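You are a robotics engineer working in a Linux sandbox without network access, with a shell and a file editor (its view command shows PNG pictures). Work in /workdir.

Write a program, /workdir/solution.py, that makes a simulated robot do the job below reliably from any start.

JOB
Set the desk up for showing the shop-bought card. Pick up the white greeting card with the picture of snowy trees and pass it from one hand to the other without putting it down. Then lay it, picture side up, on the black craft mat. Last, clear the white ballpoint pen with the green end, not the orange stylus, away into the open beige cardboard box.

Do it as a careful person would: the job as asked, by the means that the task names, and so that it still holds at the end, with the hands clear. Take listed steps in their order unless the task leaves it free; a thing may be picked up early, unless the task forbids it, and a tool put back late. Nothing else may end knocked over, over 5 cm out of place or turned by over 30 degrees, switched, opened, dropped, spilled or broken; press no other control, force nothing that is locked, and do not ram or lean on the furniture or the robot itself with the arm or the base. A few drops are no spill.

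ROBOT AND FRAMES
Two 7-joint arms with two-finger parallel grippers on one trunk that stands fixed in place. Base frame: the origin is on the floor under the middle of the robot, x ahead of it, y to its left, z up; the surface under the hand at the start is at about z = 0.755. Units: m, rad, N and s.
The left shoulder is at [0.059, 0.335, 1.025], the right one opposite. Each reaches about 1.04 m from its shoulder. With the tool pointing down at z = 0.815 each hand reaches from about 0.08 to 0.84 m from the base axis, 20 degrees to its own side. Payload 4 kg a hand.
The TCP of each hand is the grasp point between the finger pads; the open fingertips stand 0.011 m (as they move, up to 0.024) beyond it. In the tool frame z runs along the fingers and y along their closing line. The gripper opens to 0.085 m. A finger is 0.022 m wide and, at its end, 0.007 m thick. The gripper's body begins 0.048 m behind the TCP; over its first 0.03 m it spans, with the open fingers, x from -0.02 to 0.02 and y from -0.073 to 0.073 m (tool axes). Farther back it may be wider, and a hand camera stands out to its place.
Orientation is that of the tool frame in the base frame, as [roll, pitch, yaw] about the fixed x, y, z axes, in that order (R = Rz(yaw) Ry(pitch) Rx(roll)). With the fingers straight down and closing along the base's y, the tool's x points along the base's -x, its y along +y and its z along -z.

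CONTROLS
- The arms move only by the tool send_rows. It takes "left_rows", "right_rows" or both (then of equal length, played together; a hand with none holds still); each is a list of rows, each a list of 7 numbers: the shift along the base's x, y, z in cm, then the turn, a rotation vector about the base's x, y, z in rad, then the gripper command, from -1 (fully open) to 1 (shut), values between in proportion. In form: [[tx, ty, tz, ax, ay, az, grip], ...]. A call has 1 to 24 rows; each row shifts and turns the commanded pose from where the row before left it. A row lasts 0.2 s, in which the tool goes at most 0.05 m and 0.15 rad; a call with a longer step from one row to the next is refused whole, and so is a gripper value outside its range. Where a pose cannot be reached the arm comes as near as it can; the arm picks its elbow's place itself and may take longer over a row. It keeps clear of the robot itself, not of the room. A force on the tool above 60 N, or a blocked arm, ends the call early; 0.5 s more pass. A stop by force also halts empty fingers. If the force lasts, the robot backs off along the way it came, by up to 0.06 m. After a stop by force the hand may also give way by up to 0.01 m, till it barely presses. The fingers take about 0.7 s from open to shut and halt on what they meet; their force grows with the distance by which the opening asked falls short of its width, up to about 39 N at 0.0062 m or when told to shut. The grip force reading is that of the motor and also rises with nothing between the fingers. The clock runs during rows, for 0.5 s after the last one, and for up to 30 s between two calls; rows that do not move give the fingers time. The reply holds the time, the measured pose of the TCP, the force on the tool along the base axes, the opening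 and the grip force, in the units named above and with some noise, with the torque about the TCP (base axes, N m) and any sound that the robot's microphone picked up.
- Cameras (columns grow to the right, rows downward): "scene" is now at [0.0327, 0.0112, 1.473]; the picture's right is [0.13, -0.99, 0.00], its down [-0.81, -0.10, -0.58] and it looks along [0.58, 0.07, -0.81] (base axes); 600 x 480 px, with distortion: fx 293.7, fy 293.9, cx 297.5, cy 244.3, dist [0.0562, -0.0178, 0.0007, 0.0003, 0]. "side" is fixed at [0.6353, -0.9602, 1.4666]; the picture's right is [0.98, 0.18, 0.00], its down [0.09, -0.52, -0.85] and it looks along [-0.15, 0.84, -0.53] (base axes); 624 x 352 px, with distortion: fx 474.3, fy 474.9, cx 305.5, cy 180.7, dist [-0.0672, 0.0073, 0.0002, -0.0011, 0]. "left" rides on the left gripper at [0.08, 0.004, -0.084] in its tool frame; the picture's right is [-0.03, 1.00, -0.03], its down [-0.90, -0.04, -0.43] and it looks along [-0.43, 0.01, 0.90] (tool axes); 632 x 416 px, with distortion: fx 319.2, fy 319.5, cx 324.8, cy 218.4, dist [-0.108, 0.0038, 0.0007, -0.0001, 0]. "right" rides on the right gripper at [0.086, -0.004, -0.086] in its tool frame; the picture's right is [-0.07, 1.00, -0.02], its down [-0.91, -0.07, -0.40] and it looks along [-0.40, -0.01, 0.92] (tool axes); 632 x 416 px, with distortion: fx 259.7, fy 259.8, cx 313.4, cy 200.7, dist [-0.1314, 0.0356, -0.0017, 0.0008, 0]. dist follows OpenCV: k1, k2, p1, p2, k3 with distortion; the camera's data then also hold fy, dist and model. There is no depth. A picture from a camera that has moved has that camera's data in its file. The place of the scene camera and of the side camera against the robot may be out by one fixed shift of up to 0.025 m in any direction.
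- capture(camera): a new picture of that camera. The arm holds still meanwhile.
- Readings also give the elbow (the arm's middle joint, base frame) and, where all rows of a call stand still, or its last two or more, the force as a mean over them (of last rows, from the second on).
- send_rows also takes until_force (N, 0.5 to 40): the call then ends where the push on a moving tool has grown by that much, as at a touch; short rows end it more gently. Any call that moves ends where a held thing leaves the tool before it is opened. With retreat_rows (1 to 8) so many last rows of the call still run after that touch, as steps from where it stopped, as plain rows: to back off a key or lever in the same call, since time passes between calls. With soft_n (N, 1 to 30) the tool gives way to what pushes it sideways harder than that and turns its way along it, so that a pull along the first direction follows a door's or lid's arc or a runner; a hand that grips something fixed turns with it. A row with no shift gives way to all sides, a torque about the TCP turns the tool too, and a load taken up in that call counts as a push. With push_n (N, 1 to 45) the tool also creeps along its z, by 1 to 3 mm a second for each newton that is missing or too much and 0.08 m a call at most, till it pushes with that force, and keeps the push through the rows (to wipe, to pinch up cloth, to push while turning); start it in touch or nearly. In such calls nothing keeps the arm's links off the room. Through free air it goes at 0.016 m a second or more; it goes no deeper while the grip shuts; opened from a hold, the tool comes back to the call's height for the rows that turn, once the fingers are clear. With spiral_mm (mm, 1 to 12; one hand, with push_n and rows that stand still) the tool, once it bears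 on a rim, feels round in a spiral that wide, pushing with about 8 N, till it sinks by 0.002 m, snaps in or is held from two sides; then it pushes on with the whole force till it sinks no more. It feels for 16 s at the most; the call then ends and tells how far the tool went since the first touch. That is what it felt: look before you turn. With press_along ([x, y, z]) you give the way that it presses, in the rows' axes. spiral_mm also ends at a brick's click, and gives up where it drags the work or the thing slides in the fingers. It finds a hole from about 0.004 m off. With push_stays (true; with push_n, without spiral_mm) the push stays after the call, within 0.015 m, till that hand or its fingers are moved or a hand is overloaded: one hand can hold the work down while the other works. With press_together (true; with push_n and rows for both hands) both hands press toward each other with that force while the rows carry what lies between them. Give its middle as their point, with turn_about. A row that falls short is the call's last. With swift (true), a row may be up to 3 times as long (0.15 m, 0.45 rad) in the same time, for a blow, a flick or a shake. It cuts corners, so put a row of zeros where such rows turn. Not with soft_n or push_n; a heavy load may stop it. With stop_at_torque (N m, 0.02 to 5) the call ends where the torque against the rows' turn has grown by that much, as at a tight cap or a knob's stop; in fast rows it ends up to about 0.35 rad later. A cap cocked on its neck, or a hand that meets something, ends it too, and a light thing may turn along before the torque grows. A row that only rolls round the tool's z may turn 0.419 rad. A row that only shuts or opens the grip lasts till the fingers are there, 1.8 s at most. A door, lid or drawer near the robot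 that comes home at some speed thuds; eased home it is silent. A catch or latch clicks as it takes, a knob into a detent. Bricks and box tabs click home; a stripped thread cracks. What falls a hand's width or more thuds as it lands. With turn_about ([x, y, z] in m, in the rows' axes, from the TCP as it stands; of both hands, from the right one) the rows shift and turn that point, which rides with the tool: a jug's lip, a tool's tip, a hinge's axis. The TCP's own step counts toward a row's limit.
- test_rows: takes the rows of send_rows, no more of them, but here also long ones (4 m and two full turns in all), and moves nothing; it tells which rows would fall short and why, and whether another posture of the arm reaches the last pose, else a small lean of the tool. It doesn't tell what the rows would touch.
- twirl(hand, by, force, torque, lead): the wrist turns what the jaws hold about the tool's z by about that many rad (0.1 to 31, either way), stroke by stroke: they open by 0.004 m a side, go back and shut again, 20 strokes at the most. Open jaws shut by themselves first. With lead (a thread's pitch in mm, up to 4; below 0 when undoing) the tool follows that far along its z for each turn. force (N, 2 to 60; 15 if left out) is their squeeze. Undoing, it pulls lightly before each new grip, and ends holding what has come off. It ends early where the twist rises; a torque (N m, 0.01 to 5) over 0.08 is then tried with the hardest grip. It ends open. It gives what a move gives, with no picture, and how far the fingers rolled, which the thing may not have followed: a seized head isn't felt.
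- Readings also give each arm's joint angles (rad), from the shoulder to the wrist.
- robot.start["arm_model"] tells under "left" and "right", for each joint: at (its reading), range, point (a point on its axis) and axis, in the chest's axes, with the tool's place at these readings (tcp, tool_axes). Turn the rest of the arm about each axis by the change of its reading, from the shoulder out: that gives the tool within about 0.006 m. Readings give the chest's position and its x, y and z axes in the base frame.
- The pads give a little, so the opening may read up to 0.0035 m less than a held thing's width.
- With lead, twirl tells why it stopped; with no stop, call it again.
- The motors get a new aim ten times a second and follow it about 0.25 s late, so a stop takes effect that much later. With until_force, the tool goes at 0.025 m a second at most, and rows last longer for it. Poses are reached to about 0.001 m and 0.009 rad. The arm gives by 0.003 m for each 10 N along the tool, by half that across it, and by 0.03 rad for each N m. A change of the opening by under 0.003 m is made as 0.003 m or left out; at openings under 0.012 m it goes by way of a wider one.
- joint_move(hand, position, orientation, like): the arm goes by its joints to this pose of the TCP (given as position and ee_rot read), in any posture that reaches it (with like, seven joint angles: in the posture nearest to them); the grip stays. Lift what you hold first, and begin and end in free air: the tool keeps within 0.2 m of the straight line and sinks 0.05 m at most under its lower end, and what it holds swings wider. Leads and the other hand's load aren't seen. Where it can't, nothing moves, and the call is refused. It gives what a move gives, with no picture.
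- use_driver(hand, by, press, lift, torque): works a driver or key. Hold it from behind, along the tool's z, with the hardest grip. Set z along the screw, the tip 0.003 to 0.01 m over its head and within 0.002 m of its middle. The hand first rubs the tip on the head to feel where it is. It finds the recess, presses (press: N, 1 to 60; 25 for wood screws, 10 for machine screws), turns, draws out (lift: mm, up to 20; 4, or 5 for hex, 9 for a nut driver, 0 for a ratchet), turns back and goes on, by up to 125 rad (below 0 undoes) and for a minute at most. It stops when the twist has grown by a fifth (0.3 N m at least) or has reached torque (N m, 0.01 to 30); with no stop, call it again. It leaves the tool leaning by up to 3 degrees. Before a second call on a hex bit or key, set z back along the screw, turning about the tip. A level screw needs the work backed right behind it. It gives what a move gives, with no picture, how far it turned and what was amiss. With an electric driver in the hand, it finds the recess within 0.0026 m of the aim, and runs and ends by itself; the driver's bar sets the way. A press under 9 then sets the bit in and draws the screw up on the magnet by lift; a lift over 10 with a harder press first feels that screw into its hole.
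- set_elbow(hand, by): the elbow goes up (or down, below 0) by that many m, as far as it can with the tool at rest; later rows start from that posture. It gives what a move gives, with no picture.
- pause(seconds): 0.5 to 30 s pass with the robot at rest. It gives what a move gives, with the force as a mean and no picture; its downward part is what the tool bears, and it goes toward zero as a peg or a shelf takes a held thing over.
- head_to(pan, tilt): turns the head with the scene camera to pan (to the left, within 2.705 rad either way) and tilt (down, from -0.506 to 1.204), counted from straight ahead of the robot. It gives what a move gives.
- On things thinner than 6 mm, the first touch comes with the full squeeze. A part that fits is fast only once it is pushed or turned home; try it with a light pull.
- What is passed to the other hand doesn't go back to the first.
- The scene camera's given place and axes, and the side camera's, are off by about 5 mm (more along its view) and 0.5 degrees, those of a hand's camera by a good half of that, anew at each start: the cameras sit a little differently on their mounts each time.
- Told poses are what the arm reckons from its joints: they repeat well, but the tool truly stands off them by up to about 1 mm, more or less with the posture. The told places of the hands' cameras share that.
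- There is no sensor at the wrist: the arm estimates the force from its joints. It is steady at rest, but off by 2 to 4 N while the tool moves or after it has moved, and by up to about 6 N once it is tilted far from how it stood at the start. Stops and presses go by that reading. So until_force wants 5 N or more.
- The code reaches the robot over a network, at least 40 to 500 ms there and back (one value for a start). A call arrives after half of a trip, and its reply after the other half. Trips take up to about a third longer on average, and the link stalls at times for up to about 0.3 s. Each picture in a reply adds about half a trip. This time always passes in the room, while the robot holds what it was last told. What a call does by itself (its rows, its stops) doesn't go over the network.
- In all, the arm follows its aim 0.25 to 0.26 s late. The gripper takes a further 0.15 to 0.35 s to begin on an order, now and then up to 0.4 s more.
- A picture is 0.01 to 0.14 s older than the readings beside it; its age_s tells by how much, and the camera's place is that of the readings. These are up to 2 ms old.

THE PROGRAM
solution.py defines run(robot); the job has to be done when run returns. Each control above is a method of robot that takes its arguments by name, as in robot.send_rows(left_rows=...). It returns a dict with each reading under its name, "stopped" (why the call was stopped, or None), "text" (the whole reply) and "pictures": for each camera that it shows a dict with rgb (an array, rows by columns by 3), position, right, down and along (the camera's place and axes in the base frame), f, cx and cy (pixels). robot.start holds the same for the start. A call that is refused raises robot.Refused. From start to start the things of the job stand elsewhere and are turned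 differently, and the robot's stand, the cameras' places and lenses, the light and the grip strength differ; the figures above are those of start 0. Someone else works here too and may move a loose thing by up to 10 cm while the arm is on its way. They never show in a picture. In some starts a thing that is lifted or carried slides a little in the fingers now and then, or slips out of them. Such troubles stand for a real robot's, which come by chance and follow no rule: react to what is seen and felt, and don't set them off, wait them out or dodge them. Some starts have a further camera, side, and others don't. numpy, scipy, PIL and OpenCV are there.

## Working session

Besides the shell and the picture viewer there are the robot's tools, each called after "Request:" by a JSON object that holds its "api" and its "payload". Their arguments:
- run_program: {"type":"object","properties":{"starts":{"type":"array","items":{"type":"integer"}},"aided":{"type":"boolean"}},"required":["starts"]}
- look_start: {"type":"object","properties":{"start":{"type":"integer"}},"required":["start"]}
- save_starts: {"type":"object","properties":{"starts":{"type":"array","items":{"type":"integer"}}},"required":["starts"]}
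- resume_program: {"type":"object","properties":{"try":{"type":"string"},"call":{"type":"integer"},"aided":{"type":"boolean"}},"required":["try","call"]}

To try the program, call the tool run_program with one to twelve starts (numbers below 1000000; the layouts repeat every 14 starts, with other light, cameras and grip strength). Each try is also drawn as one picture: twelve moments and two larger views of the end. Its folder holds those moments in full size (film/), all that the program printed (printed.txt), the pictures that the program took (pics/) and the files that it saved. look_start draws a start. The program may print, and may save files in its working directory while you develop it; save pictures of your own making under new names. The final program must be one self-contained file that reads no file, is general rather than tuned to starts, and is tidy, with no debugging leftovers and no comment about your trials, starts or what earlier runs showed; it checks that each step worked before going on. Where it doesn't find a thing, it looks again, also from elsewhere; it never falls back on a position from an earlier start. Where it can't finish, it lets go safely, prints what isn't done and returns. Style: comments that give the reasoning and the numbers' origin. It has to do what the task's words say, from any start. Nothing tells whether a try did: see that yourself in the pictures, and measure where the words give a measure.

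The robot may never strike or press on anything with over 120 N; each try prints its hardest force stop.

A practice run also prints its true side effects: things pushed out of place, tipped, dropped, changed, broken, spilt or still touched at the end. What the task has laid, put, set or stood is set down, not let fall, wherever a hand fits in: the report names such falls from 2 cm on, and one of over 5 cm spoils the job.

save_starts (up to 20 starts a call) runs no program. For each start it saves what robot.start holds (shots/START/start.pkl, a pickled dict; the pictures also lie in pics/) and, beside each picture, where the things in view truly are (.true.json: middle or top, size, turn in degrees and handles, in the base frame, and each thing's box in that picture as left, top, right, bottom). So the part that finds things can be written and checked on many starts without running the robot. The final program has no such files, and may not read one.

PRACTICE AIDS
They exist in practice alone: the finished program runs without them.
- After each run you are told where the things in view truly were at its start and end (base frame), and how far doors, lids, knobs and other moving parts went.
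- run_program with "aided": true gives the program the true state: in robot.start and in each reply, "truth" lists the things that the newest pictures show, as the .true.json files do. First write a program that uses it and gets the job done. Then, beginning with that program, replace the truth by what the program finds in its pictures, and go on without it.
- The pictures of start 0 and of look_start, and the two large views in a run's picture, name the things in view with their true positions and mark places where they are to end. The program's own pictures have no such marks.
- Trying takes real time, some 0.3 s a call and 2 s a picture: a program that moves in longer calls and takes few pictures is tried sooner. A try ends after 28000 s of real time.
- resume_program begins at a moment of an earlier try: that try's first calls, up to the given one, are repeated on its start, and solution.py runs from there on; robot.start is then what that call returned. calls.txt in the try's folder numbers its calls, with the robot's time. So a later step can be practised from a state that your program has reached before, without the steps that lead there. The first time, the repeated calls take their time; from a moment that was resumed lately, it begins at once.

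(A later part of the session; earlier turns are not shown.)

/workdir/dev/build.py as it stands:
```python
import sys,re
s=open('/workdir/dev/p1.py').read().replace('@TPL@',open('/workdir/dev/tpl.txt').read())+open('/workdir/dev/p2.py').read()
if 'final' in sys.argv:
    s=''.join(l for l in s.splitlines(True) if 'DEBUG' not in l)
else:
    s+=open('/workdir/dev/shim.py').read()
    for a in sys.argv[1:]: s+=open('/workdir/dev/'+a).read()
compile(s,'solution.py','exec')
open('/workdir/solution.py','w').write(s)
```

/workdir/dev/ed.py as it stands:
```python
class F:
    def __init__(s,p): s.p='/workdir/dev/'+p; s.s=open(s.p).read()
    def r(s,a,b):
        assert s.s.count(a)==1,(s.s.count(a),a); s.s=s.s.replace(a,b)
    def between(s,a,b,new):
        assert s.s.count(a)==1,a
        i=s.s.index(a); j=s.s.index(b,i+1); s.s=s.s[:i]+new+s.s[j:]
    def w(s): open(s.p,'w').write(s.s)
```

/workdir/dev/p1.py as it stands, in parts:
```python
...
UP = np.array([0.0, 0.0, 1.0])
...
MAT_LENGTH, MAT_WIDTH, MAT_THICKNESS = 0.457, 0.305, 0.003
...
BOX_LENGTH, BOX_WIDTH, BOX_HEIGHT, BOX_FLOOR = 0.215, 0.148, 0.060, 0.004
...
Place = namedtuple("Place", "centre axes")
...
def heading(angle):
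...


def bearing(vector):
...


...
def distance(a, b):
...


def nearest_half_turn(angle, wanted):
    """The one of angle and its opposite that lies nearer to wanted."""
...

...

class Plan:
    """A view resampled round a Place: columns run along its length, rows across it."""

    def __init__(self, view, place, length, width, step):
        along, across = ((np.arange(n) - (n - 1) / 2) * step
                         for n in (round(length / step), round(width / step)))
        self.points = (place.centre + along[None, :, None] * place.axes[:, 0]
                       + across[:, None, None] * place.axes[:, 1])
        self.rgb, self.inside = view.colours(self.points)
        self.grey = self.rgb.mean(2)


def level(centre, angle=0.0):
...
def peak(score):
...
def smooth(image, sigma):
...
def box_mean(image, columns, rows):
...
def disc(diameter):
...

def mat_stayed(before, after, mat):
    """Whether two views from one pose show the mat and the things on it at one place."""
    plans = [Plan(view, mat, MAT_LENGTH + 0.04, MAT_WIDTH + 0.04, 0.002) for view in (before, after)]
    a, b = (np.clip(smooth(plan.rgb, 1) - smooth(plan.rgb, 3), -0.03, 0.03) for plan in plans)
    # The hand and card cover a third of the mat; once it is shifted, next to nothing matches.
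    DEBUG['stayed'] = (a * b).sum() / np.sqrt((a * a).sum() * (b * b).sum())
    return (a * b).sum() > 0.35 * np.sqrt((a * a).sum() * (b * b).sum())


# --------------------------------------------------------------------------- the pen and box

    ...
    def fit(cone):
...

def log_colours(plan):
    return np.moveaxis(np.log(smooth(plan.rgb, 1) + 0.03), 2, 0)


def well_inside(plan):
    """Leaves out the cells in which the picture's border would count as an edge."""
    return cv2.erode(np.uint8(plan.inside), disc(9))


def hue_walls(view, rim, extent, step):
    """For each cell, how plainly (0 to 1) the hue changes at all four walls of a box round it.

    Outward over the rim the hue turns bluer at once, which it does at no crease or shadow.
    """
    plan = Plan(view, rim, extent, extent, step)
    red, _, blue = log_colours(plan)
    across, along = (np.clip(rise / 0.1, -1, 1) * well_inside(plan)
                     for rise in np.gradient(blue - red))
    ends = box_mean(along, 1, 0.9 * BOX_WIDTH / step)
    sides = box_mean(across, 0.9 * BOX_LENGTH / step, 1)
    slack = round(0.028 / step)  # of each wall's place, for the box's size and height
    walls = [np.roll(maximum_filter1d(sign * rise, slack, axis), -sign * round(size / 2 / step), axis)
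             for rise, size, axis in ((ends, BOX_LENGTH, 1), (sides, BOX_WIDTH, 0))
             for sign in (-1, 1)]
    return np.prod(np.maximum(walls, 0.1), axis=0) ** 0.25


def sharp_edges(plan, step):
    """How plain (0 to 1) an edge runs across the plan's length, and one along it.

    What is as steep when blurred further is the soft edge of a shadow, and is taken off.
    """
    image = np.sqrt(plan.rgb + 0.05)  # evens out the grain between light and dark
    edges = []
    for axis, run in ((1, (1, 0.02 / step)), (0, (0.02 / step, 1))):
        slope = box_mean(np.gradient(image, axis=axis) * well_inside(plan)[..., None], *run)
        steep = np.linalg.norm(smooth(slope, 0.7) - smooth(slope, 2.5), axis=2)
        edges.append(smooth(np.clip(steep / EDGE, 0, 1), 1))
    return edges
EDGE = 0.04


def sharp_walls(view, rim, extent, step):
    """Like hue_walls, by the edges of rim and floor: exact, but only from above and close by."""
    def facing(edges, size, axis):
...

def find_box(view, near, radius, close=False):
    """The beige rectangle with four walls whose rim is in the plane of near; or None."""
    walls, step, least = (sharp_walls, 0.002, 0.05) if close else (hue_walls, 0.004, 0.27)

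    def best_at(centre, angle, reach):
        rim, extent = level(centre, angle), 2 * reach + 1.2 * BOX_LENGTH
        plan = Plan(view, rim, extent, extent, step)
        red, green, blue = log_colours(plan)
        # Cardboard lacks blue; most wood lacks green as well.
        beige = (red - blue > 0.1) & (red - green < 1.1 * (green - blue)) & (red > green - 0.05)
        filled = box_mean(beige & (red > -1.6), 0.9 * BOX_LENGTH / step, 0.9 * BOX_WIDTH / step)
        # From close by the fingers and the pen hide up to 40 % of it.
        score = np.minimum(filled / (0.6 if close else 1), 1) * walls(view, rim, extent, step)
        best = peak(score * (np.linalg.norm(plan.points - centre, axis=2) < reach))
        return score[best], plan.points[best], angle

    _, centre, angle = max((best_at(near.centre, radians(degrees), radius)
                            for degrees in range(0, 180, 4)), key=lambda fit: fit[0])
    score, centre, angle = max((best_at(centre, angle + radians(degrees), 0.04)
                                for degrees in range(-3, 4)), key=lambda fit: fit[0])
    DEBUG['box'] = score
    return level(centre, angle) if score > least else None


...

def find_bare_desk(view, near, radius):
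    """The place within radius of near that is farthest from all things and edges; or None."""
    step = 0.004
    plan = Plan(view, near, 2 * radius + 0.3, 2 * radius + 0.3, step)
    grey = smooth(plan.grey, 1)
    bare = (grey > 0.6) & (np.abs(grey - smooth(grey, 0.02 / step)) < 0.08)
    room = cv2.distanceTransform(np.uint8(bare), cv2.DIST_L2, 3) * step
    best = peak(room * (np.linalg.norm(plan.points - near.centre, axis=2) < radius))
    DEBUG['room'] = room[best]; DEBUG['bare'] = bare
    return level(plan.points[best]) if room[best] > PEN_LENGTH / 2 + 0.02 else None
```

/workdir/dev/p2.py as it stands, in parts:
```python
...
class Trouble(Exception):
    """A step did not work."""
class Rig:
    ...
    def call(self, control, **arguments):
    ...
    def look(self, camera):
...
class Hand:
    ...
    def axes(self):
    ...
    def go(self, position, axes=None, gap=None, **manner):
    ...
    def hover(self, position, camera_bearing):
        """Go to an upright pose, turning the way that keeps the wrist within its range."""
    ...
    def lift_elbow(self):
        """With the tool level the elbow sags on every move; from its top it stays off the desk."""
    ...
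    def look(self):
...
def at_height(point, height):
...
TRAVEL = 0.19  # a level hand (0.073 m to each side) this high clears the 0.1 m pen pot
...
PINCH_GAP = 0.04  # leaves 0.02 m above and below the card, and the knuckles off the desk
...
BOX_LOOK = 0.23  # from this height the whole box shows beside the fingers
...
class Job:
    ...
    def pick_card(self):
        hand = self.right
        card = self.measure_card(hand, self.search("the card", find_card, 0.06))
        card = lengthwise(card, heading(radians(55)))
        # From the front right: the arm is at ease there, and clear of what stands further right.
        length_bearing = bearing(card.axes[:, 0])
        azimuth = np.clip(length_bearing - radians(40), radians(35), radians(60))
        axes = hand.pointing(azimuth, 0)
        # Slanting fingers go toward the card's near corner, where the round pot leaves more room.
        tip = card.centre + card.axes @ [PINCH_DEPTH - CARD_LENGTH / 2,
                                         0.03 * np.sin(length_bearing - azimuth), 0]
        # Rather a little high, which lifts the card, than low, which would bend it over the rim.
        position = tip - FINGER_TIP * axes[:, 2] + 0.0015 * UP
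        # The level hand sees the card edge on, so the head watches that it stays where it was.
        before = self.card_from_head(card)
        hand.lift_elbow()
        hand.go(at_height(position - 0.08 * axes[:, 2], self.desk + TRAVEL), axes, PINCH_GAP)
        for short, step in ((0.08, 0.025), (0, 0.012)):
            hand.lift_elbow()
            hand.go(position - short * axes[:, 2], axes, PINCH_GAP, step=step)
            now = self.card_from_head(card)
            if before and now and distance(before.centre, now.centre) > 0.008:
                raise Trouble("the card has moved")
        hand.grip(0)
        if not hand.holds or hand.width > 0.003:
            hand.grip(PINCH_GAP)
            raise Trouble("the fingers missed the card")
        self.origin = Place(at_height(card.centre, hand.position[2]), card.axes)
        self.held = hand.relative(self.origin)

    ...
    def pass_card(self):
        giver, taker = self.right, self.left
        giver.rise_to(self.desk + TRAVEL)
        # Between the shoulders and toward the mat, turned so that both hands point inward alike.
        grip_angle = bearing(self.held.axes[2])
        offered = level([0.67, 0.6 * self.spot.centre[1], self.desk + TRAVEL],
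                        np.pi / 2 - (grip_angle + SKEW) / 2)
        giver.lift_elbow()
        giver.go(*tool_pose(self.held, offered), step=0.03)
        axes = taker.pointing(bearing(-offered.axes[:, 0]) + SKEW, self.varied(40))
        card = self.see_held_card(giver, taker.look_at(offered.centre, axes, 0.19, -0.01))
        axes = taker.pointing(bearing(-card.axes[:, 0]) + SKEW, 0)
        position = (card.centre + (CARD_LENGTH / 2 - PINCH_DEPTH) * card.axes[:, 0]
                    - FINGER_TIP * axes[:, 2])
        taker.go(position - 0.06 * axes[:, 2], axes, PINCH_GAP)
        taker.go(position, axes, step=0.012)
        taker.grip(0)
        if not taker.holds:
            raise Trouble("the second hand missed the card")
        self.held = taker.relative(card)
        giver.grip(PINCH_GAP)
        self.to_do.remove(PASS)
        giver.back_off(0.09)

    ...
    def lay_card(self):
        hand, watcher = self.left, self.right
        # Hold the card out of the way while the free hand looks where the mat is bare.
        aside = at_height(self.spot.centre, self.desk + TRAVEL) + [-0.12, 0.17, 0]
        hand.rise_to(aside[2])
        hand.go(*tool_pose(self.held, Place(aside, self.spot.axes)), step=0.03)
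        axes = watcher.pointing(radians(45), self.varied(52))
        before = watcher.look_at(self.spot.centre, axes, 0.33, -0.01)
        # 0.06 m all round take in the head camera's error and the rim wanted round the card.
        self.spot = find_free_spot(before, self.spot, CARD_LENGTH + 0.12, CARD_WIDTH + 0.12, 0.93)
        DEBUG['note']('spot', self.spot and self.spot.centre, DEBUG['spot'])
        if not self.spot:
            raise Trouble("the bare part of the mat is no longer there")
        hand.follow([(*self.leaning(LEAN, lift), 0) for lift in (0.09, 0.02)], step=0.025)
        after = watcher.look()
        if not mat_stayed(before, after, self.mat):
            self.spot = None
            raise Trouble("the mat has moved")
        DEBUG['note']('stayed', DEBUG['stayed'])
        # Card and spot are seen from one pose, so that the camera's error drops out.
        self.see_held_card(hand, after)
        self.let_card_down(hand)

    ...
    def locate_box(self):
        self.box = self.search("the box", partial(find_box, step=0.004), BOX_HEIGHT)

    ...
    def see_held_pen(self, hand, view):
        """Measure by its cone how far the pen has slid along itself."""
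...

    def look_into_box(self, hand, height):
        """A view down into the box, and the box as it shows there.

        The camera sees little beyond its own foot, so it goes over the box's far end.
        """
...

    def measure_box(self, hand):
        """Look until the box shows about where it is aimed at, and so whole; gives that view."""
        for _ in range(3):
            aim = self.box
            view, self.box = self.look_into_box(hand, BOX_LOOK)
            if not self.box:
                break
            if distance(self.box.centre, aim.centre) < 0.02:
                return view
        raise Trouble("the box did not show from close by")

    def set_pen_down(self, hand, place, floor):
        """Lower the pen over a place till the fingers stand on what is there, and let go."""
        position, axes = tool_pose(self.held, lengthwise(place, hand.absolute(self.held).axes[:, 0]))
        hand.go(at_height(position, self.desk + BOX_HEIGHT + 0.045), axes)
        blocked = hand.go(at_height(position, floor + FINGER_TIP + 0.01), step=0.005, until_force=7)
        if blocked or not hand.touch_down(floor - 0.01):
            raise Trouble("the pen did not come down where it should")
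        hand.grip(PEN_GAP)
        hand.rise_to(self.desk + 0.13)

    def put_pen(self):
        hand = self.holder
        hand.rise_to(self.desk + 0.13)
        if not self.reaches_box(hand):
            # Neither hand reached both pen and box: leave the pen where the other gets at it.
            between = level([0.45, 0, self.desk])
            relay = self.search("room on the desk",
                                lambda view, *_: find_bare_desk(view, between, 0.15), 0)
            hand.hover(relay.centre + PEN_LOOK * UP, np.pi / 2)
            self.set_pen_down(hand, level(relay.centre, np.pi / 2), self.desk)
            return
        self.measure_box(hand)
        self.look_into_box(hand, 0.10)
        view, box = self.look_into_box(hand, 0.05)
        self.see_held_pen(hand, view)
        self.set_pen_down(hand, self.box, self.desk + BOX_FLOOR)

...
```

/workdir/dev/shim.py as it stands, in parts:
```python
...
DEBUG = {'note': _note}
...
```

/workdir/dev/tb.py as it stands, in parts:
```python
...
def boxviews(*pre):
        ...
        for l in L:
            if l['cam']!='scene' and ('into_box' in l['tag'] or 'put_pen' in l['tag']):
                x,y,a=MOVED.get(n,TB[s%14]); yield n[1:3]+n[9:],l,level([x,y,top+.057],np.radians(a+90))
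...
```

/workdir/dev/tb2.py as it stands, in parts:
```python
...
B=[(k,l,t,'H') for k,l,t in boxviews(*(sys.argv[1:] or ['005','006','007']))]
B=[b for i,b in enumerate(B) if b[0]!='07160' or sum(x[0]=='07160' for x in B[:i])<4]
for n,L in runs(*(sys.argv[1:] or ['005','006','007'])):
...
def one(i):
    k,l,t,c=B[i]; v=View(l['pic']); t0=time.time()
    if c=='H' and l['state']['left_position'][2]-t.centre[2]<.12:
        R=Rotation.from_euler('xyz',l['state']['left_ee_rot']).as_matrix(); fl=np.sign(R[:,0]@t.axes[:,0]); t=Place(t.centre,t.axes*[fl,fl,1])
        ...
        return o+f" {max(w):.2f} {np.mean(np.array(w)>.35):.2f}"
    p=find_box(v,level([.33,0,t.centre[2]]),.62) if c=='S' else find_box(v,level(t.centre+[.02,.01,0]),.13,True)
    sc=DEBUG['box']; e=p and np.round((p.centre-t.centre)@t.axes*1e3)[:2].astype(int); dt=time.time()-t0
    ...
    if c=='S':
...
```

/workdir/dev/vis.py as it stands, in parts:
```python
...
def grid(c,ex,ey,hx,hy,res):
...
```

```bash
cd /workdir/dev && cat > e2.py <<'E'
from ed import F
f=F('p1.py')
f.between('def mat_stayed(','# --------------------------------------------------------------------------- the pen and box','''def stayed(before, after, place, length, width):
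    """Whether two views from one pose show what is in a rectangle at one place.

    Its fine detail has to match better there than anywhere within 0.11 m, which it does even
    where a hand has come to cover half of it.
    """
    step, margin = 0.002, 55
    plans = (Plan(before, place, length, width, step),
             Plan(after, place, length + 2 * margin * step, width + 2 * margin * step, step))
    old, new = (np.clip(smooth(plan.rgb, 1) - smooth(plan.rgb, 3), -0.02, 0.02) for plan in plans)
    match = cv2.matchTemplate(new, old, cv2.TM_CCORR)
    DEBUG['stayed'] = np.r_[match.max() / (old * old).sum(), (np.array(peak(match)) - margin) * step]
    return distance(peak(match), (margin, margin)) * step < 0.007


''')
f.between('def log_colours(plan):','def find_bare_desk(','''def well_inside(plan):
    """Leaves out the cells in which the picture's border would count as an edge."""
    return cv2.erode(np.uint8(plan.inside), disc(9))


def warmth(plan):
    """By how much red outweighs blue, and where the colour can be that of cardboard."""
    red, green, blue = np.moveaxis(np.log(smooth(plan.rgb, 1) + 0.03), 2, 0)
    # Cardboard has about a fifth less blue than red; most wood lacks green as well.
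    return red - blue, ((red - blue > 0.1) & (red - green < 1.1 * (green - blue))
                        & (red > green - 0.05) & (red > -1.6))


def box_from_afar(view, rim, extent, step):
    """For each cell, how much (0 to 1) the hues round it are those of the box.

    Outward over the rim the hue turns bluer at once, which it does at no crease or shadow.
    """
    plan = Plan(view, rim, extent, extent, step)
    hue, beige = warmth(plan)
    length, width = 0.9 * BOX_LENGTH / step, 0.9 * BOX_WIDTH / step
    # A wooden floor is deeper in colour, and printed packs are not of one hue.
    plain = beige & (hue < 0.4) & (np.abs(hue - smooth(hue, 0.012 / step)) < 0.08)
    across, along = (np.clip(rise / 0.1, -1, 1) * well_inside(plan) for rise in np.gradient(-hue))
    slack = round(0.028 / step)  # of each wall's place, for the box's size and height
    walls = [np.roll(maximum_filter1d(sign * rise, slack, axis), -sign * round(offset), axis)
             for rise, offset, axis in ((box_mean(along, 1, width), BOX_LENGTH / 2 / step, 1),
                                        (box_mean(across, length, 1), BOX_WIDTH / 2 / step, 0))
             for sign in (-1, 1)]
    return box_mean(plain, length, width) * np.prod(np.maximum(walls, 0.1), axis=0) ** 0.25


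def sharp_edges(plan, step):
    """How plain (0 to 1) an edge runs across the plan's length, and one along it.

    What is as steep when blurred further is the soft edge of a shadow, and is taken off.
    """
    image = np.sqrt(plan.rgb + 0.05)  # evens out the grain between light and dark
    edges = []
    for axis, run in ((1, (1, 0.02 / step)), (0, (0.02 / step, 1))):
        slope = box_mean(np.gradient(image, axis=axis) * well_inside(plan)[..., None], *run)
        steep = np.linalg.norm(smooth(slope, 0.7) - smooth(slope, 2.5), axis=2)
        edges.append(smooth(np.clip(steep / 0.04, 0, 1), 1))
    return edges


def box_from_above(view, rim, extent, step):
    """The same by the edges of rim and floor: more exact, but only from close above the box."""
    def facing(edges, size, axis):
        """The geometric mean of two facing walls, for a size within 8 % of the usual one."""
        halves = range(round(0.46 * size / step), round(0.54 * size / step) + 1)
        return np.sqrt(np.max([np.roll(edges, half, axis) * np.roll(edges, -half, axis)
                               for half in halves], axis=0, initial=0))

    plans = [Plan(view, Place(rim.centre - depth * UP, rim.axes), extent, extent, step)
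             for depth in (0, BOX_HEIGHT - BOX_FLOOR)]
    ends, sides = np.average([sharp_edges(plan, step) for plan in plans], axis=0, weights=[2, 1])
    length, width = 0.9 * BOX_LENGTH / step, 0.9 * BOX_WIDTH / step
    # The fingers and the pen hide up to 40 % of the box.
    filled = np.minimum(box_mean(warmth(plans[0])[1], length, width) / 0.6, 1)
    return filled * np.sqrt(facing(box_mean(ends, 1, width), BOX_LENGTH, 1)
                            * facing(box_mean(sides, length, 1), BOX_WIDTH, 0))


def find_box(view, near, radius, close=False):
    """The beige box, whose rim is in the plane of near; or None."""
    # The box rates above 0.4 either way; other things about half of that.
    rating, step = (box_from_above, 0.002) if close else (box_from_afar, 0.004)

    def best_at(centre, angle, reach):
        rim, extent = level(centre, angle), 2 * reach + 1.2 * BOX_LENGTH
        points = grid(rim, extent, extent, step)
        score = rating(view, rim, extent, step) * (np.linalg.norm(points - centre, axis=2) < reach)
        return score.max(), points[peak(score)], angle

    _, centre, angle = max((best_at(near.centre, radians(degrees), radius)
                            for degrees in range(0, 180, 4)), key=lambda fit: fit[0])
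    score, centre, angle = max((best_at(centre, angle + radians(degrees), 0.04)
                                for degrees in range(-3, 4)), key=lambda fit: fit[0])
    DEBUG['box'] = score
    return level(centre, angle) if score > 0.27 else None


''')
f.r('''class Plan:
    """A view resampled round a Place: columns run along its length, rows across it."""

    def __init__(self, view, place, length, width, step):
        along, across = ((np.arange(n) - (n - 1) / 2) * step
                         for n in (round(length / step), round(width / step)))
        self.points = (place.centre + along[None, :, None] * place.axes[:, 0]
                       + across[:, None, None] * place.axes[:, 1])
''','''def grid(place, length, width, step):
    """Points round a Place: columns run along its length, rows across it."""
    along, across = ((np.arange(n) - (n - 1) / 2) * step
                     for n in (round(length / step), round(width / step)))
    return (place.centre + along[None, :, None] * place.axes[:, 0]
            + across[:, None, None] * place.axes[:, 1])


class Plan:
    """A view resampled on a grid."""

    def __init__(self, view, place, length, width, step):
        self.points = grid(place, length, width, step)
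''')
f.w()
f=F('p2.py')
f.r('''        if not mat_stayed(before, after, self.mat):''','''        if not stayed(before, after, self.mat, MAT_LENGTH, MAT_WIDTH):''')
f.r("partial(find_box, step=0.004)","find_box")
f.r('''        hand.lift_elbow()
        hand.go(at_height(position - 0.08 * axes[:, 2], self.desk + TRAVEL), axes, PINCH_GAP)
        for short, step in ((0.08, 0.025), (0, 0.012)):
            hand.lift_elbow()
''','''        hand.lift_elbow()
        hand.go(at_height(position - 0.08 * axes[:, 2], self.desk + TRAVEL), axes, PINCH_GAP)
        hand.lift_elbow()
        for short, step in ((0.08, 0.025), (0, 0.012)):
''')
f.r('''        giver.lift_elbow()
''','')
f.between('    def look_into_box(','    def set_pen_down(','''    def measure_box(self, hand):
        """Look down till the box shows about where it is aimed at, and so whole; gives the view."""
        # The camera sees little beyond its own foot, so it goes over the box's far end.
        ahead = (0.045, 0.065, 0.025)[self.setbacks % 3]
        for _ in range(4):
            aim = self.box
            camera = nearest_half_turn(bearing(aim.axes[:, 0]), hand.side * radians(10))
            hand.hover(aim.centre + BOX_LOOK * UP + ahead * heading(camera), camera)
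            view = hand.look()
            self.box = find_box(view, aim, 0.13, close=True)
            DEBUG['note']('box', self.box and self.box.centre, DEBUG['box'])
            if not self.box:
                break
            if distance(self.box.centre, aim.centre) < 0.02:
                return view
        raise Trouble("the box did not show from close by")

    def approach_box(self, hand):
        """Bring the pen to just above the box, which the head watches while the hand hides it."""
        self.rig.call("head_to", pan=0.6 * bearing(self.box.centre), tilt=radians(55))
        earlier = None
        for _ in range(3):
            self.measure_box(hand)
            before = self.rig.look("scene")
            hand.go(self.box.centre + 0.05 * UP)
            if stayed(before, self.rig.look("scene"), self.box, BOX_LENGTH, BOX_WIDTH):
                DEBUG['note']('stayed', DEBUG['stayed'])
                return
            DEBUG['note']('MOVED', DEBUG['stayed'])
            # Measured twice at one place, it did not move: the arm was in the head's way.
            if earlier and distance(earlier.centre, self.box.centre) < 0.015:
                return
            earlier = self.box
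        raise Trouble("the box keeps moving")

''')
f.r('''        self.measure_box(hand)
        self.look_into_box(hand, 0.10)
        view, box = self.look_into_box(hand, 0.05)
        self.see_held_pen(hand, view)
''','''        self.approach_box(hand)
        self.see_held_pen(hand, hand.look())
''')
f.w()
s=open('tb2.py').read()
i=s.index("    if c=='H' and l['state']"); j=s.index("    p=find_box(v,level([.33")
s=s[:i]+s[j:]
s=s.replace("B=[b for i,b in enumerate(B) if","B=[b for i,b in enumerate(B) if b[1]['state']['left_position'][2]-b[2].centre[2]>.22 if")
open('tb2.py','w').write(s)
f=F('tb.py'); f.r("'into_box' in l['tag']","'into_box' in l['tag'] or 'measure_box' in l['tag']"); f.w()
E
python3 e2.py; python3 build.py; time python3 tb2.py
```

```text
07142 H23:.63 -3,1,0 | H23:.56 -3,1,0 | H23:.53 -1,1,0 | H23:.68 -3,1,-1 | S:.65 16,-5,-1 false .25 1s
07152 H23:.52 -6,3,0 | H23:.57 -10,3,0 | H23:.51 -4,7,0 | H23:.70 -4,2,0 | S:.70 4,-17,0 false .28 1s
07158 H23:.73 -6,1,0 | H23:.70 -2,1,0 | H23:.76 -2,1,0 | S:.53 10,-7,-2 false .33 1s
07160 H23:.64 -3,0,0 | H23:.59 -7,2,0 | H23:.64 -3,0,0 | H23:.57 -9,0,1 | S:.52 9,-15,0 false .31 1s
07161 H23:.65 2,-3,-1 | H23:.75 0,3,-1 | S:.46 -7,6,0 false .28 1s
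07164 H23:.64 -3,1,1 | H23:.70 -3,1,0 | H23:.69 -1,1,0 | S:.75 5,0,0 false .27 1s
051000 S:.70 13,-15,-1 false .18 1s
052001 S:.46 3,-24,-2 false .27 1s
053002 S:.70 5,5,0 false .30 1s
054003 S:.54 11,5,-2 false .10 1s
055004 S:.58 13,-11,0 false .23 1s
056005 S:.45 0,-19,-3 false .22 1s
057006 S:.51 9,-11,0 false .27 1s
058007 S:.61 3,-8,-1 false .18 1s
06140 S:.63 13,7,-1 false .27 1s
06141 S:.45 -10,-3,-1 false .22 1s
06142 S:.65 16,-5,-1 false .25 1s
06143 S:.59 0,5,1 false .26 1s
06144 S:.43 -6,-11,0 false .15 1s
06145 S:.65 -3,16,-1 false .27 1s
06147 S:.57 2,-2,0 false .31 1s
06148 S:.53 4,-18,1 false .18 1s
06149 S:.65 -15,5,0 false .32 1s
06150 S:.63 -3,0,0 false .22 1s
06151 S:.44 -19,16,0 false .25 1s
06152 S:.70 4,-17,0 false .27 1s
real	0m35.824s
user	1m9.392s
sys	0m0.471s
```

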